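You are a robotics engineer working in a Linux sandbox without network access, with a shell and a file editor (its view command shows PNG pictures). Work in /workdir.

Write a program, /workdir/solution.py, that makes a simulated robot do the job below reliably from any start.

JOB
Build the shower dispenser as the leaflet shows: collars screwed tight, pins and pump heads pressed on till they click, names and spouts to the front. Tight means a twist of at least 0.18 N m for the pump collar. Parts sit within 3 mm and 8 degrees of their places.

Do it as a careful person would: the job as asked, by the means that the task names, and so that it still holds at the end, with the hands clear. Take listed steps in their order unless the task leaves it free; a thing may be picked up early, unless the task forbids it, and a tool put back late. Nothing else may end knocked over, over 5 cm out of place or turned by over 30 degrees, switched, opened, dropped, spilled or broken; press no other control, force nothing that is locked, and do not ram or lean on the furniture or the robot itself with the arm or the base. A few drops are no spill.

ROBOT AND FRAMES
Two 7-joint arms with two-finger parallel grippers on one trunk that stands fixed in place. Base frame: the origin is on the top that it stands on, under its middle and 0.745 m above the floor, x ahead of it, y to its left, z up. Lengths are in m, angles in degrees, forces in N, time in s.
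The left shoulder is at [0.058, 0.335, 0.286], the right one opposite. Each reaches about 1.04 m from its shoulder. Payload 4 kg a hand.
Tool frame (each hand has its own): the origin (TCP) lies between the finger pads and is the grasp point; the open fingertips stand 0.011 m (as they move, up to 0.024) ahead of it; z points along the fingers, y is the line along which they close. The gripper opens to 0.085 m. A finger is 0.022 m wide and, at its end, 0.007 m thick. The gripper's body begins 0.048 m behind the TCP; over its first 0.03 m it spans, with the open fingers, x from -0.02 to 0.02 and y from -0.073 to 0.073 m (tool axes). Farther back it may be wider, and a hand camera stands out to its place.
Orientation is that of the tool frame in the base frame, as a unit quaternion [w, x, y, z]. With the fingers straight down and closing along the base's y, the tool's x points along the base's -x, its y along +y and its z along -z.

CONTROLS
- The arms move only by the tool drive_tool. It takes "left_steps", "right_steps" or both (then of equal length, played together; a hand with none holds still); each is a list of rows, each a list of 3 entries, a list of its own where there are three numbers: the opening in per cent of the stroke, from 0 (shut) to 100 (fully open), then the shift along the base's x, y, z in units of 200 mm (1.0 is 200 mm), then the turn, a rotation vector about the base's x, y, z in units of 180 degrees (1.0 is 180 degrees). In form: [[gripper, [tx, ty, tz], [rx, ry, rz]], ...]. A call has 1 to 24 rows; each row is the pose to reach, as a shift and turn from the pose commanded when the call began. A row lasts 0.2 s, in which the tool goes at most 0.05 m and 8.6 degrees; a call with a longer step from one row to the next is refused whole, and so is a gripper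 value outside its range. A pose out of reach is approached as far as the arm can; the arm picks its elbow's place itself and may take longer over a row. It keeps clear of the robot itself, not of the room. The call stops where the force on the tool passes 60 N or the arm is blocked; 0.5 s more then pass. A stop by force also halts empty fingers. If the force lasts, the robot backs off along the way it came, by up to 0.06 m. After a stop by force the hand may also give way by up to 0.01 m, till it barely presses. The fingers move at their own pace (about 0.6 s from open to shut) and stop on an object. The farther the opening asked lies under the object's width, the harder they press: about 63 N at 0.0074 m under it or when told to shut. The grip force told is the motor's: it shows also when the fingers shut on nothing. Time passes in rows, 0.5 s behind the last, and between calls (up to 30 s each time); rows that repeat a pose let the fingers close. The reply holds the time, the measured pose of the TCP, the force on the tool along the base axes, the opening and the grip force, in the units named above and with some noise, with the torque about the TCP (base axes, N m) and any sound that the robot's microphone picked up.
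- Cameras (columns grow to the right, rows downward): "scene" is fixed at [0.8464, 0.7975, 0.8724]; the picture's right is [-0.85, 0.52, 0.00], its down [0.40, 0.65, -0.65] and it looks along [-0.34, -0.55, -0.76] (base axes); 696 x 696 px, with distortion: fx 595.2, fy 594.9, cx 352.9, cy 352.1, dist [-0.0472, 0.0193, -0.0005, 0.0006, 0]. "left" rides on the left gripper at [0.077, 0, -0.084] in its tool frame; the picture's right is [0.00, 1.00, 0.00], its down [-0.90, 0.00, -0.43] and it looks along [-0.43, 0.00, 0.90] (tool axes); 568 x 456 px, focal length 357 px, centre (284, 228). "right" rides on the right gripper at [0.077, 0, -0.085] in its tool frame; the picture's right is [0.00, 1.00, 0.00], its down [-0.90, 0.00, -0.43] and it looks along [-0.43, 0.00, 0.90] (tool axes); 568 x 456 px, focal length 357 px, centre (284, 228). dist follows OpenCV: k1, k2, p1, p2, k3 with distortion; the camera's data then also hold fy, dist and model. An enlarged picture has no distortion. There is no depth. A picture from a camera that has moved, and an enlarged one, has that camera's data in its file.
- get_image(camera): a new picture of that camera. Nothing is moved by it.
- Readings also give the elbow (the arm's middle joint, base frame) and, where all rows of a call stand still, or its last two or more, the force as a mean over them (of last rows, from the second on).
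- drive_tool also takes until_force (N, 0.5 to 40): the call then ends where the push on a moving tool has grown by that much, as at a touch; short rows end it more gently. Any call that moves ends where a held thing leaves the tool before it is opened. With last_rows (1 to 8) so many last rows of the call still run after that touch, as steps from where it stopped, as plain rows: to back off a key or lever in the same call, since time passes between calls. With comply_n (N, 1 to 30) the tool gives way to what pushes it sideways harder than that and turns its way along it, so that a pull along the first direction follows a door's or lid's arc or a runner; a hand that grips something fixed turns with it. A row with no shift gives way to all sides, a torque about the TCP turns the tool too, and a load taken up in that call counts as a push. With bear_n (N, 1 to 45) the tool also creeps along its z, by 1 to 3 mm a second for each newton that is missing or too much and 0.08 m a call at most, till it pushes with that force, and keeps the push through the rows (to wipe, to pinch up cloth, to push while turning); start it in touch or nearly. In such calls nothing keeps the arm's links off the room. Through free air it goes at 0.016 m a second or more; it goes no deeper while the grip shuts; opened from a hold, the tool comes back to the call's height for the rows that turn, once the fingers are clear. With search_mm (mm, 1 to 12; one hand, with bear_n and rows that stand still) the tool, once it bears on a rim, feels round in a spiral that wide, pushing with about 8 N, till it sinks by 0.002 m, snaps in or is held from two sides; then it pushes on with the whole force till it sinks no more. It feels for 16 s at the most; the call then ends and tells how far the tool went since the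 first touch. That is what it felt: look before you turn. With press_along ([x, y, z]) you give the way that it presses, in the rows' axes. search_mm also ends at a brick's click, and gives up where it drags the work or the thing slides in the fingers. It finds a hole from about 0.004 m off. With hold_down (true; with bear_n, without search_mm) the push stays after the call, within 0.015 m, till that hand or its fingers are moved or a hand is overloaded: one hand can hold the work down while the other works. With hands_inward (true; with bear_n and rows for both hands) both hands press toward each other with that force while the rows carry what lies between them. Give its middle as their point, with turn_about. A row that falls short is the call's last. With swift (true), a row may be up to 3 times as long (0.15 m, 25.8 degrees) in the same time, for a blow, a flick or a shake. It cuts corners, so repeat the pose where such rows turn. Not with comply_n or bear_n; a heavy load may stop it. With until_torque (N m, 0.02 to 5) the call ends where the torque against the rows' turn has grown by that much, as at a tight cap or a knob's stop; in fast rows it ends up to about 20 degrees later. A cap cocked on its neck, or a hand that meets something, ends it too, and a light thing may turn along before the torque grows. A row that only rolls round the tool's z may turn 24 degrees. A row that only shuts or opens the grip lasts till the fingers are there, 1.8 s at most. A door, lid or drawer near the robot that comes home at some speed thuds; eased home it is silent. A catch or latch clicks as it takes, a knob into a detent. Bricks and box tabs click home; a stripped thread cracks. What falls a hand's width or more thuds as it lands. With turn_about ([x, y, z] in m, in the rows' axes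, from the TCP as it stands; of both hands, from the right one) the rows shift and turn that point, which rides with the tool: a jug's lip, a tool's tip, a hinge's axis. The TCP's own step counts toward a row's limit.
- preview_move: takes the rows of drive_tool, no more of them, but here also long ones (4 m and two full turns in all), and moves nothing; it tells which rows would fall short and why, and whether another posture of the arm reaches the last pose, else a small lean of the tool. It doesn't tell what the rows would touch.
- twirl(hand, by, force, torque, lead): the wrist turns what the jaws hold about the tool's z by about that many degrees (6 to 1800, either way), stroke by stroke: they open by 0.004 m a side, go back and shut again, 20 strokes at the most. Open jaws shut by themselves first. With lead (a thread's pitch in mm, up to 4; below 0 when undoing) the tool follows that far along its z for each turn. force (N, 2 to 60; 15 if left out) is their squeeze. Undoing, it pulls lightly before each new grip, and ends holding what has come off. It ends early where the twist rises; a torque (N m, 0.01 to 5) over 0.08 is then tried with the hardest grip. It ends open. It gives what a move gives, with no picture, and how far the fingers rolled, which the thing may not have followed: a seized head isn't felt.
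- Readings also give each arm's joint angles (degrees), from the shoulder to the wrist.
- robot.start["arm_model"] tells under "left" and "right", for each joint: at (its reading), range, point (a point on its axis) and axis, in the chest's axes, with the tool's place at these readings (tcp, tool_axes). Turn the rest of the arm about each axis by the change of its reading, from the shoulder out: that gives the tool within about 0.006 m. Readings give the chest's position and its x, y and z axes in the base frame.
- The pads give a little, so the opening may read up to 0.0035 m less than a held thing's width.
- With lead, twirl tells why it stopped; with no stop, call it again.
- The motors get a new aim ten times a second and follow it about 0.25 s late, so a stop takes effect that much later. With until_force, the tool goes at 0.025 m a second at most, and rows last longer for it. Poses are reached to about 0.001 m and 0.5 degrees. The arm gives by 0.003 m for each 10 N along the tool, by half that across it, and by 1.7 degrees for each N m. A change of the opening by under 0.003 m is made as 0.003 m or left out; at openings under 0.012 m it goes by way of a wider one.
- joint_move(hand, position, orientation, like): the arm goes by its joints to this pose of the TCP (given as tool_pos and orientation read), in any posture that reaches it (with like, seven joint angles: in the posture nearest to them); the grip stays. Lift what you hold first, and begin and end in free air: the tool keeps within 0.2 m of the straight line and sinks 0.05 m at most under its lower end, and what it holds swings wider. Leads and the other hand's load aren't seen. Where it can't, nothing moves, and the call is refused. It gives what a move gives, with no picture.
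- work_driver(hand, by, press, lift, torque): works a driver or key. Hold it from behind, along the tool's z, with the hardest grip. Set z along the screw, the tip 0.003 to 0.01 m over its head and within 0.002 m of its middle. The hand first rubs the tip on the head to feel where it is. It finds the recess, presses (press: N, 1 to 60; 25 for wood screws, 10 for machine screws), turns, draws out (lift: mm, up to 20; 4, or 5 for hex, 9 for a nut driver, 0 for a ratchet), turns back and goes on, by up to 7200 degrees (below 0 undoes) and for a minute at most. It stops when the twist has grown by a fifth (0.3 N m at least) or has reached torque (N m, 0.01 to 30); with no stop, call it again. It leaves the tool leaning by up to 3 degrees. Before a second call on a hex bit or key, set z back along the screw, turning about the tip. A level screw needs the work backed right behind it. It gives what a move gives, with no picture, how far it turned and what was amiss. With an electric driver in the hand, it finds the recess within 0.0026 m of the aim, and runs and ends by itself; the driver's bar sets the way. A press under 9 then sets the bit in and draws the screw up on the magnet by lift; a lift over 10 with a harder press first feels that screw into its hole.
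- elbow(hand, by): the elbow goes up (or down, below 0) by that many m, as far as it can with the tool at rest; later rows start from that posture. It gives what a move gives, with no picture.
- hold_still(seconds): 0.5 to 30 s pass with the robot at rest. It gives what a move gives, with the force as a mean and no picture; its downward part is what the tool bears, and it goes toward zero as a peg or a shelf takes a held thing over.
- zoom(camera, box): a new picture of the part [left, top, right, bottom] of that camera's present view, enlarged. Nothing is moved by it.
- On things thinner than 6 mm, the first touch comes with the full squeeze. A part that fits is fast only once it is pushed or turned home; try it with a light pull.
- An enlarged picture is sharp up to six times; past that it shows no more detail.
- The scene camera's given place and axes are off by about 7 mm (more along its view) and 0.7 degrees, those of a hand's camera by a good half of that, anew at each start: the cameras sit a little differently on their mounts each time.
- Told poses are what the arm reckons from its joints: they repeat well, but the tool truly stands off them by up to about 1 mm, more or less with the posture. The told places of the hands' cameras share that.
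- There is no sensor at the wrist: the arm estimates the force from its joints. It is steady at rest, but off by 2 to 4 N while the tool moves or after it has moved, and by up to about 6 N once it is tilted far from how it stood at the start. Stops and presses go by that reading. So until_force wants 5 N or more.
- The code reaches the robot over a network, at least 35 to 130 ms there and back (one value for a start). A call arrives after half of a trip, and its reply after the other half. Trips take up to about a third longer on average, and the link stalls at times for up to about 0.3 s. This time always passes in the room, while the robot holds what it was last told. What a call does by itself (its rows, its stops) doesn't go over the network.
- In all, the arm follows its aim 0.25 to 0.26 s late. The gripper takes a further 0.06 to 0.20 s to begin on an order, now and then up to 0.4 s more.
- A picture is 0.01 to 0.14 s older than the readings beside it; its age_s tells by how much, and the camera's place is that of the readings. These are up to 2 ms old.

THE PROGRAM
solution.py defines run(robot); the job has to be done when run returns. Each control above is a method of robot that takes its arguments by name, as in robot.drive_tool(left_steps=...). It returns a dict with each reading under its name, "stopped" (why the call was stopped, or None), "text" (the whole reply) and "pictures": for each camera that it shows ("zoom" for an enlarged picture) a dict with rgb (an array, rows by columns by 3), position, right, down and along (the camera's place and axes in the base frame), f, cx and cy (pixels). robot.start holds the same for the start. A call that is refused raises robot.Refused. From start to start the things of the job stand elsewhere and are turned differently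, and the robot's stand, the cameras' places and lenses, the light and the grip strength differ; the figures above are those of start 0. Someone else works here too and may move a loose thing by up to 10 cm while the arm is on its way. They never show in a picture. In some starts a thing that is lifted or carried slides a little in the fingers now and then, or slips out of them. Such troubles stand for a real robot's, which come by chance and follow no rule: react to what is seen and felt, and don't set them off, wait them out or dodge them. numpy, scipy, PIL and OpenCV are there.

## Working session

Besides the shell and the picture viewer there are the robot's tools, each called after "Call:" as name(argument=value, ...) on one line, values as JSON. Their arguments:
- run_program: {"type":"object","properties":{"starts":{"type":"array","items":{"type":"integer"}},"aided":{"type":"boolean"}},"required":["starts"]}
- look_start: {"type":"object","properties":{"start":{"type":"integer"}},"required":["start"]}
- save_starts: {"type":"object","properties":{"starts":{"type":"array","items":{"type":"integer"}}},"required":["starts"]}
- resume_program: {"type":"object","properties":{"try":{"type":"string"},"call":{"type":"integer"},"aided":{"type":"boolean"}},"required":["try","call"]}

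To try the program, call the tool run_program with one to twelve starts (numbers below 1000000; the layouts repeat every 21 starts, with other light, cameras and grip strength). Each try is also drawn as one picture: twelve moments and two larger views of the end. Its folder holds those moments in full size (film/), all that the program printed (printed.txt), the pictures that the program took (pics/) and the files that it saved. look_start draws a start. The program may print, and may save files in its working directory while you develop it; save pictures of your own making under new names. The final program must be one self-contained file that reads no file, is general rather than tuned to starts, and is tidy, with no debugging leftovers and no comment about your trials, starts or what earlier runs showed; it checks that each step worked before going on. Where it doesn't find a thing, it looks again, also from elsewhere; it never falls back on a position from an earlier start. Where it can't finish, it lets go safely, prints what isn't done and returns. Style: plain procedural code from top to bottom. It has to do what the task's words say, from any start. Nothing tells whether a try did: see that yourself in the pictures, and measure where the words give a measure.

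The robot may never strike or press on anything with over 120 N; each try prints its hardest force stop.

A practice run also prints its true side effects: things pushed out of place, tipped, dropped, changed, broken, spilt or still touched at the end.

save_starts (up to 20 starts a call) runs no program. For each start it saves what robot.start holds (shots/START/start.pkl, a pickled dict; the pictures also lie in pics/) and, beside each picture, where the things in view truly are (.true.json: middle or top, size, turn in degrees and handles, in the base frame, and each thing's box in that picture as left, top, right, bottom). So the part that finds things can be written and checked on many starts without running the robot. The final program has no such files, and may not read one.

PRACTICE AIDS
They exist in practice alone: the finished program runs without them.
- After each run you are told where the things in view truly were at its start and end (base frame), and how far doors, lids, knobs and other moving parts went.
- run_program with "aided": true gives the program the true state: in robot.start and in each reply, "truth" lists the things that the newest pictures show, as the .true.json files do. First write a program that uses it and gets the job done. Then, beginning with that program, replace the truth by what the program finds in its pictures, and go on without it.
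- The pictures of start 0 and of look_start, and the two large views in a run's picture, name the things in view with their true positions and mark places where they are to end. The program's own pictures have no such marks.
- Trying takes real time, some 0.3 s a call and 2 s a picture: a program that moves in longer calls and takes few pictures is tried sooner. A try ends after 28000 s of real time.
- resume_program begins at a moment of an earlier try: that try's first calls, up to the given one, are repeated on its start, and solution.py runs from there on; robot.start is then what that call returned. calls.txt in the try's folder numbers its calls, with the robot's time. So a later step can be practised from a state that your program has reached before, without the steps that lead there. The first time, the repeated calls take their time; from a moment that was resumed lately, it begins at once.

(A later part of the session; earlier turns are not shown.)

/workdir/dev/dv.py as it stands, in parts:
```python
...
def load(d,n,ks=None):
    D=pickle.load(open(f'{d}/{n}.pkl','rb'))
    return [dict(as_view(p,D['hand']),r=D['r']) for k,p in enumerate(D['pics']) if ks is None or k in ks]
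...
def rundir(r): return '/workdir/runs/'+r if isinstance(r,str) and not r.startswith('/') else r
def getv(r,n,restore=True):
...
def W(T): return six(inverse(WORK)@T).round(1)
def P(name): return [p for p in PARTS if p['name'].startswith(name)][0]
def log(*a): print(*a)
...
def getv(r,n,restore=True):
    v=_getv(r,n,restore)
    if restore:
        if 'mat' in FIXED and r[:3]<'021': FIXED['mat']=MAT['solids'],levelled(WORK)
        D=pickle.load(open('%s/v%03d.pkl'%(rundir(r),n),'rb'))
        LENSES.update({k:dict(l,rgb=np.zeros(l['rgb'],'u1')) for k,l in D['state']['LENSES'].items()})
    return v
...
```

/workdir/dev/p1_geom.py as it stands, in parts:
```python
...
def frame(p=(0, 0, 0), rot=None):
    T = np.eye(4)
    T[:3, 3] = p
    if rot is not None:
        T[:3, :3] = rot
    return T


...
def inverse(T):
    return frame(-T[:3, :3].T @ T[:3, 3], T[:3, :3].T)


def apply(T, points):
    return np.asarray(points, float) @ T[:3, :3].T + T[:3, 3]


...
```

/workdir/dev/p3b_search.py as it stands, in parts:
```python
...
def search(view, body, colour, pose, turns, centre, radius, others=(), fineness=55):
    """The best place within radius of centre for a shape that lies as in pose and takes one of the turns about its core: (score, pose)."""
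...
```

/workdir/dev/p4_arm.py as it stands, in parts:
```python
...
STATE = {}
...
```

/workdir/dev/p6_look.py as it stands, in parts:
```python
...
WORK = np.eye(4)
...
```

```bash
cd /workdir; for s in 100 61; do echo "--- $s"; awk '/===== head of the blue/{f=1} f' runs/027_start$s/log.txt | grep -v "snap" | cut -c1-230 | head -32; done; echo --- 65;  awk '/===== head of the orange/{f=1} f' runs/027_start65/log.txt | grep -v "snap" | cut -c1-230 | head -40
```

```text
--- 100
 811 1242.2  ===== head of the blue bottle
 811 1242.2  plan head of the blue bottle ('left', '4.4', 42.0, 'W[ 89.3 362.   25.9 179.8 -14.9 -21.8]', 'W[ -4.3  62.  159.1 180.  -15.   -0. ]', '0.0', False) cpu0.3
 814 1249.0  travel left W[ 72.6 368.9  93.5 179.8 -14.9 -21.8] -> True cpu0.0
 816 1250.1   inspected 0.9751764579701274 way0 W[ 93.2 359.3  -1.2  -0.2   0.1 -21.2]
 816 1250.1  inspect head of the blue bottle left -> True cpu0.1
 817 1250.1  plan head of the blue bottle ('left', '4.4', 42.0, 'W[ 89.2 360.9  25.9 179.8 -14.9 -21.2]', 'W[ -4.3  62.  159.1 180.  -15.   -0. ]', '0.0', False) cpu0.3
 820 1254.0   last look 0.9237943635484602 1.0 (0.5718147739724159, 0.18257870773189036)
 824 1259.4  take head of the blue bottle leg -> True cpu0.1
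 825 1262.9   travel left W[ -3.9  62.1 200.4 180.  -15.   -0. ] head of the blue bottle -> True cpu0.0
 828 1263.9   look_in_hand head of the blue bottle left -> True cpu0.0
 828 1263.9   base [ 0.1 -0.2 -0.  -0.1  0.  -0.1]
 828 1263.9   choose_goal head of the blue bottle leg True -> True cpu0.0
 830 1267.6   ## drive_tool {'stopped': 'stopped in row 5 (left hand): the force on the tool changed by as much as was asked; the commanded pose now li'} [0.4, 0.1, 0.9] 0.0256 33.7
 835 1271.5    MOVED drive_tool pump collar [ -1.  62. 105.] -> [ -3.  62. 105.] tilt 0 1 yaw 34.0 33.0 in tool [ 1. -1. -5.] dist 56
 840 1275.3    MOVED drive_tool dosing pump [-2. 62. 78.] -> [-4. 62. 79.] tilt 1 3 yaw 44.0 44.0 in tool [  5.  -1. -10.] dist 70
 840 1275.3    MOVED drive_tool locking bar [-2. -0. 92.] -> [-4.  0. 92.] tilt 0 2 yaw 45.0 45.0 in tool [ 5. -1. -9.] dist 85
 840 1275.3    MOVED drive_tool drip trough [58.  0. 14.] -> [58.  0. 16.] tilt 0 1 yaw 45.0 45.0 in tool [  8.  -1. -11.] dist 159
 840 1275.3    MOVED drive_tool pump collar [ -3.  62. 105.] -> [ -6.  62. 106.] tilt 1 3 yaw 33.0 34.0 in tool [  4.  -1. -10.] dist 43
 840 1275.3    MOVED drive_tool pump head [ 17.   0. 140.] -> [ 15.   1. 141.] tilt 5 4 yaw 47.0 47.0 in tool [  5.  -1. -10.] dist 64
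 841 1276.1   push_home left 50 -> False cpu0.0
 841 1276.1   short -10.658003213505879
 842 1277.1   MOVED drive_tool dosing pump [-4. 62. 79.] -> [-1. 62. 78.] tilt 3 0 yaw 44.0 44.0 in tool [4. 0. 2.] dist 71
 842 1277.1   MOVED drive_tool refill bottle [-3. 62. 59.] -> [-2. 62. 58.] tilt 3 0 yaw 135.0 135.0 in tool [3. 0. 2.] dist 91
 842 1277.1   MOVED drive_tool locking bar [-4. -0. 92.] -> [-2.  0. 92.] tilt 2 0 yaw 45.0 45.0 in tool [ 4. -0.  1.] dist 85
 842 1277.1   MOVED drive_tool pump collar [ -6.  62. 106.] -> [ -2.  62. 105.] tilt 3 0 yaw 34.0 33.0 in tool [5. 0. 3.] dist 44
 844 1279.0  put head of the blue bottle leg -> True cpu0.5
 850 1282.6  base [-0.5 -0.1  0.2  0.1 -0.1  0. ]
 850 1282.6  measured W[  9.9  62.8 138.    0.6  -1.2  -0.6] 0.5063727404399594
 850 1282.6  plan head of the blue bottle ('left', '2.4', 42.0, 'W[   0.6   62.7  159.7 -179.9   -0.     0.1]', 'W[  0.   62.  159.6 180.    0.   -0. ]', '0.0', False) cpu0.1
 852 1286.7  travel left W[   0.6   62.6  229.7 -179.9   -0.     0.1] -> True cpu0.0
 858 1290.8   base [ 0.3  0.1 -0.4 -0.   0.   0.1]
 858 1290.8   measured W[  3.4  62.7 128.8  -0.5   1.4  -0.3] 0.4142940577312005
--- 61
 961 1491.4  ===== head of the blue bottle
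 961 1491.4  plan head of the blue bottle ('left', '2.5', 42.0, 'W[  88.5  338.5   27.2 -179.9    0.2   29.9]', 'W[  0.   62.  159.6 180.    0.   30. ]', '0.0', False) cpu0.1
 964 1497.9  travel left W[  88.7  338.5   97.2 -179.9    0.2   29.9] -> True cpu0.0
 966 1499.1   inspected 0.956926267234287 way0 W[ 88.5 338.   -0.4  -0.    0.2  -0. ]
 966 1499.1  inspect head of the blue bottle left -> True cpu0.1
 967 1499.1  plan head of the blue bottle ('left', '2.5', 42.0, 'W[  88.6  338.    27.2 -179.9    0.2   30. ]', 'W[  0.   62.  159.6 180.    0.   30. ]', '0.0', False) cpu0.1
 970 1503.0   last look 0.9651764018709644 1.0 (0.5167669743511324, 0.27768444944567755)
 974 1509.2  take head of the blue bottle leg -> True cpu0.1
 975 1512.3   travel left W[  0.2  62.  200.6 180.    0.   30. ] head of the blue bottle -> True cpu0.0
 978 1513.4   look_in_hand head of the blue bottle left -> True cpu0.0
 978 1513.4   base [-0.1 -0.2  0.2  0.1  0.  -0. ]
 978 1513.4   choose_goal head of the blue bottle leg True -> True cpu0.0
 980 1517.4   ## drive_tool {'stopped': 'stopped in row 5 (left hand): the force on the tool changed by as much as was asked; the commanded pose now li'} [-1.3, 0.1, 1.2] 0.0256 38.7
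 980 1517.4   MOVED drive_tool dosing pump [-0. 61. 78.] -> [-2. 60. 79.] tilt 0 0 yaw 40.0 39.0 in tool [-3.  0. -8.] dist 90
 993 1528.3   push_home left 50 -> False cpu0.0
 993 1528.3   short -9.115882140266791
 994 1529.9   MOVED drive_tool dosing pump [-3. 60. 79.] -> [-2. 61. 79.] tilt 2 0 yaw 40.0 42.0 in tool [ 3. -1.  0.] dist 72
 996 1532.1  put head of the blue bottle leg -> True cpu0.5
1002 1535.8  base [-0.3 -0.2 -0.3  0.   0.1  0. ]
1002 1535.8  measured W[  6.   66.9 130.2   1.    1.3   3.3] 0.7540927546444028
1002 1535.8  plan head of the blue bottle ('left', '2.5', 42.0, 'W[   6.6   66.5  157.8 -178.5    0.6   33.3]', 'W[ -0.   62.  159.6 180.    0.   30. ]', '0.0', False) cpu0.1
1004 1539.1  travel left W[   8.2   65.3  227.7 -178.5    0.6   33.3] -> True cpu0.0
1010 1542.8   base [ 0.   0.1  0.  -0.1 -0.1  0. ]
1010 1542.8   measured W[  7.3  66.4 131.4  -1.3   3.8   3.5] 0.7477727525823998
1011 1545.0  inspect head of the blue bottle left -> True cpu1.1
1013 1546.2  plan head of the blue bottle ('left', '2.6', 42.0, 'W[   9.1   67.1  159.  -179.2    4.    33.6]', 'W[  0.   62.  159.6 180.    0.   30. ]', '0.0', False) cpu0.1
1016 1549.8   last look 0.7746671190367694 1.0 (0.5801805722285868, 0.4014276601316129)
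1020 1555.9  take head of the blue bottle leg -> True cpu0.1
1021 1556.8   travel left W[ -0.4  61.8 200.6 180.    0.   30. ] head of the blue bottle -> True cpu0.0
1024 1557.9   look_in_hand head of the blue bottle left -> True cpu0.7
1024 1557.9   base [ 0.1 -0.2  0.4  0.  -0.  -0. ]
1024 1557.9   choose_goal head of the blue bottle leg True -> True cpu0.0
--- 65
 808 1286.0  ===== head of the orange bottle
 808 1286.0  plan head of the orange bottle ('left', '2.5', 42.0, 'W[  89.9  338.8   27.7 -180.     0.1   29.5]', 'W[  0.   -0.  159.6 180.    0.   30. ]', '0.0', False) cpu0.1
 811 1292.1  travel left W[  90.   338.8   97.7 -180.     0.1   29.5] -> True cpu0.0
 813 1293.2   inspected 0.9593067048510235 way0 W[ 90.  338.4   0.   -0.    0.1   0. ]
 813 1293.2  inspect head of the orange bottle left -> True cpu0.1
 814 1293.2  plan head of the orange bottle ('left', '2.5', 42.0, 'W[  90.   338.4   27.7 -180.     0.1   30. ]', 'W[  0.   -0.  159.6 180.    0.   30. ]', '0.0', False) cpu0.1
 817 1297.2   last look 0.9689212816829859 1.0 (0.33096766697374247, 0.31692264616318494)
 821 1302.7  take head of the orange bottle leg -> True cpu0.1
 822 1305.7   travel left W[  0.1   0.1 200.1 180.    0.   30. ] head of the orange bottle -> True cpu0.0
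 825 1306.8   look_in_hand head of the orange bottle left -> True cpu0.0
 825 1306.8   base [ 0.  -0.3 -0.3  0.1  0.1 -0. ]
 825 1306.8   choose_goal head of the orange bottle leg True -> True cpu0.0
 827 1310.9   ## drive_tool {'stopped': 'stopped in row 5 (left hand): the force on the tool changed by as much as was asked; the commanded pose now li'} [0.7, -1.6, -0.7] 0.0255 46.7
 831 1314.1   push_home left 50 -> True cpu0.0
 831 1314.1   short 1.807617725102432
 834 1317.8  put head of the orange bottle leg -> True cpu0.5
 840 1322.1  base [ 0.1  0.3 -0.  -0.1 -0.  -0. ]
 840 1322.1  measured W[  1.1   0.1 134.7  -1.1   1.1  -1.2] 0.9260209457431771
 841 1327.8   travel left W[-20.4  45.3 249.3 158.  -23.8  -5.7] -> True cpu0.0
 842 1329.4  look_from [422.29  87.97 156.98] 220 0 head of the orange bottle -> left cpu0.2
 848 1332.9  base [-0.5 -0.4 -0.3  0.   0.   0. ]
 848 1332.9  measured W[  1.4   0.5 134.9  -1.5   0.7  -0.8] 0.923272619675252
 848 1332.9  FAILED head of the orange bottle W[  1.4   0.5 134.9  -1.5   0.7  -0.8]
 850 1338.6  travel left W[-568.9  224.5  419.3 -179.9    0.1  115. ] -> True cpu0.0
 850 1338.6  END cpu 174.055878853
```

```bash
cd /workdir; cat > dev/rd.py <<'E'
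"""rd.py RUN a b: readings of calls a..b in the work frame"""
exec(open('/workdir/dev/dv.py').read())
r,a,b=sys.argv[1],int(sys.argv[2]),int(sys.argv[3])
k=max(int(re.search(r'#(\d+)',l)[1]) for l in open(rundir(r)+'/log.txt') if ' snap ' in l and int(l.split()[0])<=a)
getv(r,k);h=STATE['busy']
txt=open(rundir(r)+'/texts.txt').read()
for m in re.finditer(r'\n(\d+) ([a-z_]+) (\{.*?)(?=\n\d+ [a-z_]+ \{)',txt,re.S):
    if a<=int(m[1])<=b:
        d={k:ast.literal_eval(x) for k,x in re.findall(r'\n((?:left|right)_[a-z_ ]+): (.*)',m[3])}
        if h+'_tool_pos' not in d: continue
        w,x,y,z=d[h+'_orientation'];T=frame(np.array(d[h+'_tool_pos'])*1000,Rotation.from_quat([x,y,z,w]).as_matrix())
        print(m[1],m[2][:5],W(T),'F',(WORK[:3,:3].T@d[h+'_ft_force']).round(1),'M',(WORK[:3,:3].T@d[h+'_moment']).round(2),d[h+'_gripper_width'],d[h+'_gripper_force'],re.findall(r'heard.*',m[3]),'stop' if 'stopped in' in m[3] else '')
E
python dev/rd.py 027_start100 828 843; echo; python dev/rd.py 027_start61 978 995; echo; python dev/rd.py 027_start65 825 833; echo ; grep -n "head of the" -A0 runs/027_start62/log.txt | grep "=====\|done"
```

```text
829 drive [ -3.2  62.5 175.9 179.8 -14.6   0.1] F [-0.   0.3 -0.3] M [-0.02  0.12  0.33] 0.0256 33.6 [] 
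830 drive [  -1.6   63.1  168.9 -180.   -15.     0.1] F [0.2 0.4 0.9] M [0.02 0.18 0.3 ] 0.0256 33.7 [] stop
831 drive [  -1.5   62.9  168.9 -179.7  -14.8   -0.1] F [-0.3  0.1  6.4] M [-0.07  0.2   0.18] 0.0256 33.7 [] 
832 drive [  -0.9   63.1  168.9 -179.6  -15.    -0.1] F [-2.1 -0.2 13.2] M [-0.12  0.15  0.18] 0.0256 33.7 [] 
833 drive [  -0.7   63.1  169.1 -179.6  -15.2   -0.1] F [-2.7 -1.3 18.7] M [-0.01  0.14  0.16] 0.0256 33.8 [] 
834 drive [   2.1   63.3  166.3 -179.6  -15.7   -0. ] F [ 3.  -0.7 19.2] M [-0.13  0.15  0.19] 0.0256 34.5 [] 
835 drive [   0.3   62.6  161.1 -179.5  -15.8   -0.1] F [ 4.3 -0.5 16.8] M [-0.17  0.18  0.2 ] 0.026 33.7 [] 
836 drive [   0.7   62.9  160.9 -179.7  -16.     0.1] F [ 4.4 -1.  22.3] M [-0.13  0.18  0.17] 0.026 33.8 [] 
837 drive [   1.    63.   160.3 -179.7  -16.3    0.1] F [ 6.1 -2.1 27.7] M [-0.11  0.13  0.09] 0.026 33.9 [] 
838 drive [   1.2   63.   160.1 -179.7  -16.7    0.1] F [ 7.  -2.3 31.8] M [-0.13  0.04  0.13] 0.026 33.9 [] 
839 drive [   1.4   63.   159.2 -179.6  -17.2   -0.1] F [ 8.4 -4.  36.1] M [-0.11  0.04  0.18] 0.026 33.5 [] 
840 drive [  -2.    62.5  149.  -179.6  -16.6    0.1] F [10.  -2.7 25.8] M [ 0.05 -0.11  0.21] 0.0252 34.1 [] 
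841 drive [ -1.   62.4 148.7 179.9 -14.5   0.5] F [ 3.1  0.7 -1.7] M [-0.03  0.13  0.09] 0.0252 31.4 [] 
842 drive [ -2.7  62.7 148.8 179.9 -14.5   0.5] F [-0.2  0.6 -0.2] M [0.06 0.03 0.02] 0.0307 0.1 [] 
843 drive [ -7.3  62.5 167.9 179.9 -14.6   0.5] F [-0.1 -1.7 -0.6] M [0.25 0.07 0.14] 0.0307 0.0 [] 

979 drive [  0.1  61.8 175.7 179.8  -0.6  29.4] F [-1.3 -0.5  0.6] M [ 0.07 -0.06 -0.12] 0.0256 38.9 [] 
980 drive [  1.1  62.  169.1 179.8  -0.6  29.5] F [-1.  -0.8  1.2] M [ 0.09  0.09 -0.14] 0.0256 38.7 [] stop
981 drive [  1.3  62.  169.1 179.8  -0.7  29.5] F [-1.6 -1.2  7.5] M [ 0.06  0.12 -0.16] 0.0256 38.8 [] 
982 drive [  1.5  62.  169.1 179.9  -0.9  29.4] F [-3.1 -1.1 14.7] M [ 0.03  0.21 -0.16] 0.0256 39.4 [] 
983 drive [  2.5  62.5 168.9 179.8  -0.9  29.5] F [-3.8 -1.5 21.3] M [-0.02  0.2  -0.14] 0.0256 38.5 [] 
984 drive [  4.1  63.4 166.8 179.7  -1.3  29.5] F [-0.1  0.8 21.2] M [-0.03  0.03 -0.15] 0.0256 39.3 [] 
985 drive [  4.1  63.6 164.8 179.6  -1.7  29.5] F [ 3.8  3.  25.6] M [-0.06  0.12 -0.14] 0.0256 38.7 [] 
986 drive [  4.   63.9 163.1 179.8  -2.   29.5] F [ 5.3  3.8 28.4] M [-0.09  0.09 -0.23] 0.0256 39.4 [] 
987 drive [  2.2  63.5 156.8 179.8  -2.   29.6] F [ 4.6  4.8 24.5] M [-0.  -0.  -0.2] 0.0256 38.6 [] 
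988 drive [  2.1  63.2 156.6 179.7  -2.4  29.6] F [ 4.3  6.2 31.4] M [-0.03  0.14 -0.2 ] 0.0256 39.0 [] 
989 drive [  3.1  63.  155.6 179.9  -2.7  29.8] F [ 6.5  6.2 35. ] M [-0.01  0.01 -0.26] 0.0256 38.6 [] 
990 drive [  3.5  62.9 154.7 179.8  -3.   29.8] F [ 6.8  7.2 38.6] M [-0.01 -0.04 -0.28] 0.0256 39.2 [] 
991 drive [  3.4  62.7 153.3 179.7  -3.5  29.8] F [ 8.5  7.6 41.4] M [ 0.02 -0.09 -0.23] 0.0256 39.0 [] 
992 drive [  3.   62.1 150.6 179.4  -3.6  29.5] F [ 9.7  6.1 41.6] M [-0.1  -0.24 -0.2 ] 0.0256 40.2 [] 
993 drive [   1.1   62.5  150.5 -179.9   -0.8   29.6] F [ 1.6  0.1 -1. ] M [ 0.1  -0.16 -0.13] 0.0256 38.4 [] 
994 drive [   0.6   61.4  150.8 -179.9   -0.6   29.6] F [-0.3 -1.4 -0.2] M [ 0.07 -0.06 -0.03] 0.0308 0.1 [] 
995 drive [   0.6   61.6  171.  -179.9   -0.8   29.6] F [-0.6 -0.8  0.5] M [ 0.05 -0.04 -0.1 ] 0.0308 0.1 [] 

826 drive [  1.3  -0.1 175.3 179.8  -0.4  29.8] F [ 1.1 -0.1  0.9] M [-0.01  0.13 -0.18] 0.0255 46.3 [] 
827 drive [  1.8   0.1 164.3 179.8  -0.4  29.8] F [ 1.6 -0.6 -0.7] M [ 0.08  0.25 -0.16] 0.0255 46.7 [] stop
828 drive [  1.5   0.1 164.2 179.6  -0.6  29.8] F [ 0.9 -0.4  4.7] M [-0.01  0.35 -0.16] 0.0255 46.3 [] 
829 drive [  2.2   0.1 163.8 179.6  -0.6  29.8] F [-1.7 -0.9 12.1] M [-0.22  0.01 -0.18] 0.0255 46.5 [] 
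830 drive [  2.5   0.2 160.5 179.7  -0.8  29.8] F [-2.  -0.5 14.5] M [-0.3   0.16 -0.13] 0.0255 46.4 ['heard: snap'] 
831 drive [  1.4   0.2 160.9 179.8  -0.4  29.8] F [ 1.1  0.1 -1.9] M [ 0.07  0.21 -0.3 ] 0.0255 46.6 [] 
832 drive [  1.4   0.2 160.9 179.8  -0.4  29.8] F [ 1.1  0.1 -0.9] M [ 0.06  0.21 -0.31] 0.0307 0.0 [] 
833 drive [  1.4   0.2 181.2 179.8  -0.4  29.8] F [ 1.5  0.1 -2. ] M [ 0.12  0.13 -0.25] 0.0307 0.0 [] 

665: 718 1134.3  ===== head of the green bottle
692: 750 1171.1  done head of the green bottle W[ -0.6 -62.8 132.8  -0.3  -0.4  -0.4]
693: 750 1171.1  ===== head of the orange bottle
720: 784 1207.0  done head of the orange bottle W[  0.5  -0.2 133.   -0.9   1.1  -0.4]
721: 784 1207.0  ===== head of the blue bottle
754: 824 1253.4  done head of the blue bottle W[ -1.   61.5 129.6   0.3   0.6  -0.5]
```

```bash
cd /workdir; for d in runs/02[347]_start*; do echo -n "$(basename $d): "; awk '/===== head/{f=1} f' $d/log.txt | grep "short\|push_home\|feel_round\|done head\|FAILED" | sed -e 's/.*short \(-\?[0-9]*\.[0-9]\).*/s\1/' -e 's/.*push_home.*-> \(.\).*/\1/' -e 's/.*feel_round.*/feel/' -e 's/.*\(done\|FAILED\) head.*W\[ *\([^]]*\)\]/[\2] |/' | tr -s ' ' | head -14| tr '\n' ' '; echo; done
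```

```text
023_start22: T s0.0 [-1.2 -63.1 131.6 -0.7 1.5 -0.7] | T s0.1 [-0.3 0.2 133. -1. 1.3 -0.8] | T s0.2 [0.3 61.9 132.4 -0.8 0.8 -0.2] | 
023_start23: T s1.6 [-0.6 -62.8 132.3 -0.2 0.1 -1. ] | T s0.0 [0.8 -0.3 133. -0.9 1.5 -0.9] | T s0.4 [-0.4 61.9 132.6 -0.6 0.5 -1.1] | 
023_start24: T s0.6 [-0.9 -61.6 132.3 1.1 1.4 0.3] | T s0.3 [0.4 -1.4 133. 1.5 1.5 0.8] | T s0.4 [-1.1 61.9 131.7 0.2 1.1 0. ] | 
023_start27: T s0.0 [-1.5 -63.2 132.1 -0.5 0.9 -0.7] | T s0.7 [0.4 -0.1 132.7 -0.8 1.4 -0.5] | T s0.7 [-0.2 63.1 131.9 -0.4 2.4 -0.1] | 
023_start28: T s-0.0 [0.7 -62.5 133.3 -0.4 0.6 -1.1] | T s0.8 [0.9 0.1 133.8 -0.8 1.2 -0.9] | T s0.7 [0.8 63.1 133.1 -0.9 1.5 -0.7] | 
023_start29: T s0.0 [-0.2 -63.1 132.3 -0.5 1.3 -1.3] | T s0.6 [0.7 0.4 133.9 -0.5 0.8 -0.6] | T s-0.2 [0.1 61.5 132.8 -1.1 1.4 -0.6] | 
023_start31: T s0.7 [-0.2 -62.3 132.9 -0.8 1.6 -1.4] | T s-0.9 [0.4 0.3 132. -0.9 0.9 -0.5] | T s0.0 [-0.2 62.1 132.3 -1.1 1.5 -0.6] | 
023_start32: T s1.5 [-0.4 -63.3 131.3 -0.7 1.6 -0.9] | T s0.5 [-0.5 -0.2 132.5 -1.4 2.1 -1.1] | T s-7.2 [-0.7 61.9 132.3 -0.9 1.7 -0.9] | 
023_start35: T s0.6 [0. -63.5 132.1 -0.5 0.2 -0.6] | T s0.2 [-0.5 1.2 132.8 -0.2 -0.3 -0.6] | T s0.4 [-0.2 62. 132.2 -0.3 0.4 -0.5] | 
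023_start39: T s2.2 [-1.9 -63.5 131.9 -0.3 0.5 -0.6] | T s0.7 [0.4 -1.7 133.9 -0.4 1. -0.4] | T s1.1 [-0.6 61.5 131.6 -0.3 1.1 0.2] | 
023_start40: T s0.5 [0.8 -62.9 132.3 -0. 0. 0.2] | T s1.0 [0.7 0.1 132.7 -0.6 0.7 -0.4] | T s1.2 [-0.1 62. 133.2 -0.9 1.5 -0.7] | 
023_start41: T s0.3 [-0.4 -62.4 132.4 -1. 0.6 -0.8] | T s-0.8 [0.3 -0.1 132.2 -0.7 1.3 -1.3] | T s-0.9 [0.1 62. 132.7 -0.3 1. -0.4] | 
024_start42: T s0.3 [-0.3 -62.7 131.6 -0.7 0.4 -0.7] | T s0.0 [-0.8 -0.2 131.2 -0.5 1. -0.5] | T s0.0 [-0.2 62.2 131.7 -1.1 0.3 -0.4] | 
024_start43: T s0.0 [0.7 -62.2 133.5 -0.8 1.8 -0.5] | T s0.6 [1.3 -0.5 132.7 0.1 0.1 -0.6] | T s-0.0 [1.2 62. 132.8 -0.5 1.2 -0.3] | 
024_start44: T s-0.2 [-0.7 -61.9 132.2 -0.3 0.6 -0.8] | T s1.3 [0.2 -0.5 132.8 -1.1 1.8 -1.1] | T s0.3 [0.1 62.9 132.1 -0.7 1.6 -0.2] | 
024_start45: T s1.4 [-0.6 -63.4 131.2 -0.2 0.6 -2.3] | T s-0.8 [-0.7 0.3 132.5 -0.3 1. -0.6] | T s0.5 [0.6 61. 133. 0.2 0.3 0.4] | 
024_start46: T s0.5 [-0.8 -62.6 131.7 -0.2 0.5 -0.5] | T s0.3 [0.6 0.2 133.2 -1.1 1.7 -0. ] | T s-0.1 [-0.3 62.1 132.7 -0.9 1.4 -0.2] | 
024_start47: T s0.2 [0.2 -63.3 131.8 -0.3 0.8 -0.3] | T s-0.7 [-0.2 0.3 132. -0.8 0.9 -0.6] | T s-0.3 [-1.9 62.1 132.8 -0.7 0.5 -0.7] | 
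024_start54: T s-0.3 [1.5 -62.1 133.2 -0.8 0.9 -0.6] | T s-0.4 [0.7 0.4 133.7 -1.3 2. -0.3] | T s0.4 [0.4 62. 132.9 -1. 1.1 -0.5] | 
024_start55: 
024_start57: T s0.4 [-0.2 -62.2 132.5 0. 0.7 0.1] | T s1.0 [0.4 -0.1 133.9 0. 2.8 0.2] | T s1.1 [0.4 61.6 131.9 -0.1 -1.2 0.3] | 
024_start58: T s1.1 [0.1 -62. 132.8 -0.3 1. -0.4] | T s-0.0 [-0.2 -1.4 133.3 0.3 0.9 0.5] | T s0.2 [0.7 62.1 133.1 -0. 1.6 0.1] | 
024_start59: T s-0.8 [-0.8 -64.1 130.8 1.1 0.6 -0.5] | T s-0.7 [0.8 -1.1 130.9 0.7 -1.7 0.6] | T s0.0 [0.1 61.6 130.7 1.3 -1.6 0.9] | 
027_start100: T s0.1 [-0.6 -60.5 133. 2.2 1.6 0.5] | T s-0.4 [-1.6 0.4 133.1 1.3 5.7 2. ] | F s-10.6 1160 2228.9 FAILED head of the blue bottle None 
027_start60: T s0.0 [-0.3 -63.3 132.3 0. 2.6 -0.1] | T s1.1 [0.1 -0.3 132.9 -1.4 1.7 -1.2] | T s-0.2 [0.4 62.2 131.9 -0.6 1.7 -0.5] | 
027_start61: T s1.4 [-0.4 -63.3 131.4 -0.6 0.1 -0.4] | F s-11.5 T s-0.8 [-2.4 -1.1 132.2 -0.7 3.1 -0.8] | F s-9.1 F s11.4 feel F 
027_start62: T s1.5 [-0.6 -62.8 132.8 -0.3 -0.4 -0.4] | T s0.0 [0.5 -0.2 133. -0.9 1.1 -0.4] | T s0.5 [-1. 61.5 129.6 0.3 0.6 -0.5] | 
027_start63: T s0.7 [-0.2 -63.8 131.7 -0.3 0.5 -0.5] | T s-0.6 [-1.4 -0.6 130.8 0.2 0.4 0. ] | T s-2.4 [-2.5 62.2 130.9 -0.4 -0.4 -0.7] | 
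027_start64: T s-0.4 [1.2 -62.8 132.2 -0. 0. -0.7] | T s-0.5 [-0.8 0.5 131.7 -0. 0.5 0. ] | T s-0.7 [-0.8 61.5 131.1 0.2 -0.1 -0.4] | 
027_start65: T s0.0 [0.3 -62.6 132.6 -0.4 0. -1.2] | T s1.8 [1.4 0.5 134.9 -1.5 0.7 -0.8] | 
027_start66: T s-0.9 [-0.2 -60.8 133.5 1. 1.4 -0.5] | T s0.1 [0.8 -0.5 133.5 1.3 1.3 0.6] | T s0.3 [-0.1 62.2 133.6 0.3 -0.1 0.2] | 
```

```bash
cd /workdir; cat > /tmp/hs.py <<'E'
exec(open('/workdir/dev/dv.py').read())
kind=sys.argv[1]
for d in sorted(glob.glob('/workdir/runs/02[347]_start*')):
    r=d.split('/')[-1];L=open(d+'/log.txt').read().split('\n')
    txt=open(d+'/texts.txt').read()
    C={int(m[1]):(m[2],m[3]) for m in re.finditer(r'\n(\d+) ([a-z_]+) (\{.*?)(?=\n\d+ [a-z_]+ \{)',txt,re.S)}
    cur=None;k=None
    for l in L:
        if '=====' in l: cur=l.split('===== ')[1]
        if ' snap ' in l: k=int(re.search(r'#(\d+)',l)[1])
        if cur and kind in cur and 'choose_goal' in l: c0=int(l.split()[0]);k0=k
        if cur and kind in cur and 'push_home' in l and 'c0' in dir() and c0:
            c1=int(l.split()[0]);v=getv(r,k0);h=STATE['busy'];p=P(cur)
            D=pickle.load(open('%s/v%03d.pkl'%(d,k0),'rb'))
            G=p['grip'];rows=[]
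            if G is None: continue
            for c in range(c0+1,c1):
                if c not in C: continue
                e={k:ast.literal_eval(x) for k,x in re.findall(r'\n((?:left|right)_[a-z_ ]+): (.*)',C[c][1])}
                w,x,y,z=e[h+'_orientation'];T=frame(np.array(e[h+'_tool_pos'])*1000,Rotation.from_quat([x,y,z,w]).as_matrix())
                rows.append((W(T@G)[:3]-p['place'][:3,3],e[h+'_ft_force'][2],'snap' in C[c][1]))
            tr=[t for t in D['truth'] or [] if t['name']=='dosing pump']
            t=min(tr,key=lambda t:np.linalg.norm(apply(inverse(WORK),np.array(t['centre'])*1000)[:2]-p['place'][:2,3])) if tr else None
            tt=(apply(inverse(WORK),np.array(t['centre'])*1000)[:2]-p['place'][:2,3]).round(1) if t else None
            print(r[:3]+r[9:],cur[12:15],'pump',tt,t and t['tilt'],'hover',rows[0][0][:2].round(1),'touch',rows[1][0].round(1),' '.join('%.0f/%.0f%s'%(a[2],f,'!'*s) for a,f,s in rows[2:9]),'end',rows[-1][0][:2].round(1))
            c0=0
E
python /tmp/hs.py head
```

```text
02322 gre pump [-2.  -1.6] 0 hover [ 0.5 -0.3] touch [ 1.2 -0.7  8.5] 8/7 7/11 6/17 5/22 5/29 0/30! end [ 2.  -0.9]
02322 ora pump [-2.  -0.8] 0 hover [0.7 0.6] touch [0.9 0.2 6.6] 7/4 6/11 5/18 4/23 2/24 -1/28! end [1.8 0.1]
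02322 blu pump [-0.8 -1.7] 0 hover [0.6 0.1] touch [ 1.6 -0.2  7.8] 8/8 7/11 6/17 5/24 0/24! end [ 1.6 -0.3]
02323 gre pump [-0.9 -0.9] 0 hover [ 0.6 -0.1] touch [ 1.  -0.2  7.9] 8/4 6/10 5/15 2/16! end [ 1.3 -0.1]
02323 ora pump [ 0.1 -0.4] 0 hover [ 1.3 -0.2] touch [1.5 0.1 7.4] 7/4 6/9 5/15 4/22 3/23 -0/28! end [ 2.8 -0.1]
02323 blu pump [-0.2 -1.7] 0 hover [ 0.4 -0.9] touch [ 0.6 -0.8  7.6] 7/3 6/10 6/15 5/21 1/20! end [ 1.6 -0.5]
02324 gre pump [0.1 0.7] 0 hover [0.4 0.2] touch [0.8 0.  6.7] 6/4 6/10 5/16 5/21 0/21! end [ 1.7 -0.2]
02324 ora pump [-0.2 -1.1] 0 hover [ 0.6 -1.2] touch [ 0.6 -1.   6.9] 7/6 6/13 5/18 4/23 -0/22! end [ 1.4 -1.3]
02324 blu pump [ 0.1 -0.2] 0 hover [0.8 0.2] touch [ 1.4 -0.1  9.6] 8/4 6/7 5/14 4/19 0/20! end [ 1.8 -0.1]
02327 gre pump [-0.8 -1. ] 0 hover [ 0.6 -0.9] touch [ 1.1 -0.5  7.6] 7/7 6/11 5/18 4/22 0/22! end [ 1.6 -0.5]
02327 ora pump [ 0.  -0.4] 0 hover [ 0.8 -0.1] touch [1.6 0.2 7.1] 7/5 6/13 5/17 4/24 1/23! end [2.7 0.7]
02327 blu pump [ 0.3 -0.8] 0 hover [2.9 0.4] touch [3.1 0.1 8.1] 8/4 6/6 5/12 2/15 0/18! end [3.9 0.3]
02328 gre pump [ 0.9 -1.1] 0 hover [ 1.  -0.6] touch [ 1.6 -0.6  5.8] 6/4 5/11 5/15 4/21 -1/21! end [ 2.4 -1.4]
02328 ora pump [1.5 0.1] 0 hover [ 0.9 -0.7] touch [ 1.6 -0.5  7.3] 7/4 7/9 6/15 5/21 0/22! end [ 2.8 -0.9]
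02328 blu pump [0.7 0.4] 0 hover [1.1 1.2] touch [1.6 1.  8.1] 8/5 7/11 6/18 5/23 1/22! end [2.3 1.1]
02329 gre pump [-2.  -1.6] 0 hover [-0.1 -1.4] touch [-0.  -1.3  7. ] 6/5 6/14 5/19 4/25 -0/23! end [ 0.4 -1.3]
02329 ora pump [-0.8 -0.4] 0 hover [ 0.8 -0.1] touch [1.2 0.  5.3] 5/7 4/13 1/15! end [1.7 0.2]
02329 blu pump [-0.2 -0.9] 0 hover [0.5 0.4] touch [0.8 0.  7.8] 8/8 6/13 5/17 4/22 4/28 -1/29! end [1.3 0.5]
02331 gre pump [-1.1  1.5] 0 hover [0.2 0.1] touch [0.3 0.2 6.3] 6/5 5/14 5/19 0/20! end [0.6 0.1]
02331 ora pump [0.  0.9] 0 hover [1.3 0.3] touch [2.1 0.2 8. ] 8/9 7/15 5/20 5/25 4/31 -1/32! end [2.3 0.8]
02331 blu pump [-0.1  1.2] 0 hover [0.  0.6] touch [0.8 1.  6.3] 6/6 6/13 4/19 0/19! end [1.1 1.3]
02332 gre pump [0.  0.1] 0 hover [ 0.8 -0.4] touch [1.3 0.1 9.1] 8/9 8/14 7/21 6/27 1/27! end [1.8 0. ]
02332 ora pump [ 0.3 -0.2] 0 hover [1.6 0.4] touch [1.6 0.6 7.7] 7/9 7/15 6/21 5/27 0/26! end [2.3 1. ]
02332 blu pump [ 0.3 -0.1] 0 hover [1.2 0.5] touch [2.  0.3 9. ] 9/10 7/15 6/21 6/26 4/31 4/36 1/39 end [3.3 1.3]
02335 gre pump [ 0.1 -0.9] 0 hover [ 0.8 -0.6] touch [ 2.  -0.7  7. ] 7/7 6/14 5/21 5/26 1/25! end [ 2.5 -0.8]
02335 ora pump [-1.6 -0.2] 0 hover [0.2 0.7] touch [0.2 0.7 6.6] 6/8 5/12 4/19 -0/18! end [1.  0.4]
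02335 blu pump [-1.6  0.2] 0 hover [-1.5 -0.2] touch [-0.2 -0.2  6.2] 6/6 5/15 4/20 3/22 -1/25! end [ 0.6 -0.4]
02339 gre pump [-2.4 -1.1] 0 hover [ 0.2 -0.7] touch [ 0.2 -0.6  9.2] 9/4 8/11 7/16 7/21 2/22! end [ 1.2 -1. ]
02339 ora pump [-2.7 -2.6] 0 hover [ 1.1 -1.8] touch [ 1.  -1.7  7.8] 8/5 6/10 6/15 5/21 1/21! end [ 1.8 -1.9]
02339 blu pump [-2.2 -2. ] 0 hover [ 0.8 -0.3] touch [ 0.7 -0.9  8.6] 8/6 7/10 6/15 5/21 2/21! end [ 1.9 -0.9]
02340 gre pump [ 1.1 -0.1] 0 hover [1.3 0. ] touch [1.9 0.1 9.2] 9/8 7/12 6/19 6/24 5/30 1/30! end [2.6 0. ]
02340 ora pump [ 1.5 -0.6] 0 hover [1.3 0.2] touch [1.2 0.3 9. ] 8/7 7/12 7/18 6/25 3/24 1/31! end [2.6 0.3]
02340 blu pump [1.5 0. ] 0 hover [0.6 0.1] touch [0.6 0.4 9.2] 9/5 9/12 7/16 6/22 5/28 1/29! end [1.9 0.6]
02341 gre pump [ 0.8 -0.3] 0 hover [0.6 0.7] touch [1.3 0.3 7.1] 7/5 6/12 5/17 4/23 0/20! end [2.2 0.4]
02341 ora pump [ 0.4 -0.9] 0 hover [0.4 0.7] touch [0.9 0.1 6.5] 6/8 5/13 4/19 4/25 -1/22! end [1.7 0. ]
02341 blu pump [ 0.9 -1.3] 0 hover [ 0.7 -0.3] touch [1.3 0.2 6.5] 6/6 4/10 4/15 3/22 -1/20! end [1.6 0.1]
02442 gre pump [-0.3 -0.6] 0 hover [-0.  -0.1] touch [ 1.1 -0.6  6.7] 6/5 5/13 4/18 4/24 -1/25! end [ 2.1 -0.9]
02442 ora pump [-1.  -0.8] 0 hover [0.7 0.4] touch [1.1 0.2 5.9] 5/4 5/12 4/18 -1/18! end [ 1.4 -0.1]
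02442 blu pump [-0.1 -0.4] 0 hover [ 1.4 -0.1] touch [1.1 0.3 6.9] 7/5 6/12 5/20 4/26 -0/24! end [1.5 0.5]
02443 gre pump [-0.1  0.1] 0 hover [1.6 0.7] touch [ 2.  -0.1  7.7] 8/6 6/12 6/17 5/23 4/29 -0/28! end [ 2.5 -0.7]
02443 ora pump [ 1. -1.] 0 hover [ 1.2 -0.5] touch [ 1.6 -0.8  5.5] 5/5 5/12 3/15 0/18! end [ 2.5 -1.2]
02443 blu pump [ 0.7 -0.8] 0 hover [2.1 0.5] touch [2.  0.4 7.9] 7/4 7/11 6/16 5/23 3/23 -0/29! end [2.8 0. ]
02444 gre pump [-1.3  1.1] 0 hover [-0.1  1. ] touch [-0.   0.2  5.5] 5/5 5/12 2/13 -0/17! end [0.7 0.1]
02444 ora pump [1.2 0.5] 0 hover [0.8 0.1] touch [1.2 0.1 8.4] 8/5 8/10 6/16 6/22 1/23! end [2.  0.3]
02444 blu pump [-0.2  0.6] 0 hover [1.  0.8] touch [0.8 0.4 8.8] 9/7 7/12 6/17 6/22 4/28 0/28! end [1.5 0.8]
02445 gre pump [ 1.  -0.1] 0 hover [ 0.2 -0.2] touch [ 0.5 -0.3  8.1] 8/4 7/10 6/16 5/21 1/20! end [ 1.6 -0.7]
02445 ora pump [-0.2 -0.3] 0 hover [-0.4 -0.4] touch [-0.1 -0.5  7.3] 7/7 6/12 5/16 4/23 3/28 -1/28! end [ 0.5 -0.6]
02445 blu pump [2.  0.1] 0 hover [1.2 0.2] touch [ 2.7 -0.5  8.1] 8/6 7/11 6/17 5/23 1/22! end [ 3.3 -0.4]
02446 gre pump [-1.  -0.9] 0 hover [ 0.  -0.5] touch [ 0.1 -0.7  6.3] 6/7 6/12 4/19 -0/18! end [ 0.6 -0.7]
02446 ora pump [ 0.6 -0.8] 0 hover [0.9 0.1] touch [2.  0.  7.5] 8/7 7/14 5/20 5/25 -0/25! end [2.6 0.3]
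02446 blu pump [ 0.2 -0.6] 0 hover [0.8 0. ] touch [0.8 0.3 6.6] 6/7 6/13 4/20 -0/18! end [1.3 0.4]
02447 gre pump [ 0.4 -1. ] 0 hover [ 1.3 -1. ] touch [ 2.  -1.1  5.9] 6/5 5/14 4/20 0/21! end [ 2.6 -1. ]
02447 ora pump [ 0.  -1.2] 0 hover [ 0.8 -0.9] touch [ 1.1 -0.6  7.6] 7/8 7/12 6/18 4/25 4/30 -1/27! end [ 2.4 -0.3]
02447 blu pump [-0.5 -1.1] 0 hover [-0.7  0.3] touch [-0.6  0.2  6.3] 6/5 5/13 5/17 4/24 -0/22! end [0.4 0.6]
02454 gre pump [0.3 0.1] 0 hover [1.3 0.5] touch [ 1.4 -0.1  5.6] 5/6 4/11 3/18 -1/16! end [ 2.  -0.1]
02454 ora pump [0.6 0.2] 0 hover [1.7 0.3] touch [ 2.2 -0.1  7.6] 8/6 6/12 6/17 5/24 4/30 -1/30! end [3.4 0.2]
02454 blu pump [ 1.1 -0.2] 0 hover [1.3 0.7] touch [2.3 0.7 7.7] 8/6 7/12 6/17 5/23 0/22! end [3.2 0.8]
02457 gre pump [1.2 0.5] 0 hover [-0.6  0.3] touch [-0.2 -0.3  6.7] 6/6 6/11 5/16 4/22 -0/22! end [ 1.  -0.1]
02457 ora pump [0.7 0.9] 0 hover [ 2.4 -0.7] touch [ 2.8 -0.8  9.3] 9/7 5/8 4/13 1/14! end [ 3.6 -0.7]
02457 blu pump [1.5 0.1] 0 hover [-0.7 -0.8] touch [-0.4 -0.6  7.3] 7/4 6/10 5/17 1/16! end [ 0.9 -0.9]
02458 gre pump [0.9 0.8] 0 hover [0.2 0.4] touch [1.2 0.4 7. ] 7/9 7/15 6/20 1/20! end [1.8 0.5]
02458 ora pump [ 1.1 -0.9] 0 hover [ 0.3 -0.5] touch [ 0.9 -0.6  7. ] 7/7 7/12 6/18 5/23 3/24 -0/30! end [ 2.2 -0.2]
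02458 blu pump [ 1.6 -2.1] 0 hover [ 1.3 -0.1] touch [ 1.3 -0.5  8.1] 8/9 7/12 6/16 5/21 4/26 -0/26! end [ 2.8 -0.4]
02459 gre pump [ 0.4 -1.3] 0 hover [ 0.7 -2.1] touch [ 1.3 -1.8  7.1] 7/3 7/9 5/15 5/20 4/26 -1/25! end [ 2.8 -1.7]
02459 ora pump [ 0.2 -1.8] 0 hover [ 1.6 -0.5] touch [ 1.9 -0.9  4.9] 5/6 4/11 1/13 -1/17! end [ 2.2 -1. ]
02459 blu pump [ 0.2 -1.8] 0 hover [ 1.  -0.1] touch [ 1.8 -0.6  5.5] 6/6 5/12 2/14 0/18! end [ 2.4 -0.6]
027100 gre pump [-1.7 -1.3] 0 hover [-0.1  0.2] touch [0.  0.3 8.6] 8/6 8/11 6/16 6/22 4/26 0/25! end [0.8 0.1]
027100 ora pump [-1.3 -0.6] 0 hover [ 1.  -0.6] touch [ 1.4 -0.2  7.5] 7/6 7/12 6/16 5/22 4/27 -1/26! end [ 2.8 -0.6]
027100 blu pump [-0.6 -0.4] 0 hover [0.6 0.4] touch [2.3 1.1 9.5] 10/6 10/13 10/19 7/19 2/17 2/22 1/28 end [2.7 0.7]
02760 gre pump [0.  0.5] 0 hover [ 0.2 -1. ] touch [ 0.6 -0.7  7.4] 7/5 7/13 6/17 5/23 4/28 0/29! end [ 2.  -1.2]
02760 ora pump [ 1.2 -0.6] 0 hover [ 1.4 -0.1] touch [ 1.5 -0.3  6.8] 6/4 6/11 5/16 1/15! end [ 2.2 -0.3]
02760 blu pump [1.1 0.1] 0 hover [0.5 0.2] touch [0.9 0.4 7.3] 7/5 6/11 5/16 4/22 -0/21! end [ 1.6 -0.2]
02761 gre pump [-0.5 -0.4] 0 hover [0.8 0.1] touch [ 0.6 -0.1  7.9] 8/6 7/12 6/18 5/24 1/23! end [1.7 0. ]
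02761 ora pump [-0.2 -0.5] 0 hover [1.2 0.6] touch [2.5 0.5 9. ] 9/9 9/16 8/23 4/20 4/27 3/34 2/40 end [3.5 0.3]
02761 ora pump [-2.2 -1.9] 0 hover [-1.2 -0.5] touch [-0.3 -0.9  5. ] 5/7 4/12 2/16 -1/20! end [ 0.6 -1. ]
02761 blu pump [-0.6 -1.3] 0 hover [ 0.3 -0.2] touch [1.3 0.  9.5] 10/8 10/15 9/21 7/21 5/26 4/28 -3/24 end [4.6 0.7]
02761 blu pump [-1.5 -0.9] 0 hover [3.5 3.2] touch [ 4.1  2.6 11.7] 12/7 12/10 11/14 11/15 end [4.8 3.1]
02761 blu pump [-1.6 -0.7] 0 hover [-2.5 -2.4] touch [-2.1 -1.9 11.3] 11/8 11/10 11/13 10/15 end [-1.3 -2.5]
02762 gre pump [ 0.3 -0.3] 0 hover [1.7 0.7] touch [1.6 0.  5.4] 5/6 5/13 2/14! end [2.1 0. ]
02762 ora pump [-0.6 -1.3] 0 hover [ 0.8 -0.8] touch [ 0.7 -0.8  7.1] 6/6 6/12 5/18 4/24 -0/24! end [ 1.5 -0.4]
02762 blu pump [0.1 0.1] 0 hover [ 0.3 -0.7] touch [ 1.1 -0.4  7.6] 7/6 6/12 5/18 5/24 0/23! end [1.6 0.1]
02763 gre pump [-1.8 -1.7] 0 hover [-0.3 -0.2] touch [ 0.9 -0.5  6.3] 6/5 6/12 4/19 -0/19! end [ 1.  -1.1]
02763 ora pump [-1.5 -2.1] 0 hover [-0.4 -0.7] touch [ 0.7 -0.9  7.4] 7/7 6/12 5/18 4/26 2/22 -1/29! end [ 1.7 -0.9]
02763 blu pump [-1.8 -0.8] 0 hover [0.2 0.5] touch [-0.   1.2  8.6] 8/6 6/12 5/18 2/19 2/28 -2/27! end [1. 1.]
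02764 gre pump [1.  0.8] 0 hover [ 0.8 -0.2] touch [ 1.7 -0.4  5.5] 5/8 4/13 2/15 -0/19! end [ 2.6 -0.8]
02764 ora pump [0.  0.5] 0 hover [0.3 0.8] touch [1.4 0.3 7.6] 8/7 6/11 5/17 4/23 -0/22! end [2.3 0.5]
02764 blu pump [ 1.  -0.2] 0 hover [ 1.4 -0.3] touch [2.2 0.1 8. ] 8/8 6/13 6/18 4/24 -1/21! end [3.1 0.1]
02765 gre pump [ 0.5 -0.5] 0 hover [0.2 0.1] touch [1.1 0.2 6.8] 6/5 6/11 5/16 2/19 0/24! end [2.  0.2]
02765 ora pump [ 1.2 -1.3] 0 hover [ 1.4 -0.1] touch [1.9 0.1 5.2] 5/5 5/12 1/14! end [2.9 0.2]
02766 gre pump [1.6 1.5] 0 hover [0.2 0.8] touch [0.1 0.6 6.8] 6/6 5/9 4/16 3/21 -1/21! end [0.7 0.4]
02766 ora pump [0.4 1.5] 0 hover [-0.1  0. ] touch [0.8 0.2 7.8] 8/6 6/11 5/17 5/23 0/23! end [1.4 0.5]
02766 blu pump [0.3 0.1] 0 hover [-0.3  0.5] touch [-0.4  0.3  8.2] 8/5 6/10 6/16 5/22 0/21! end [0.8 0.2]
```

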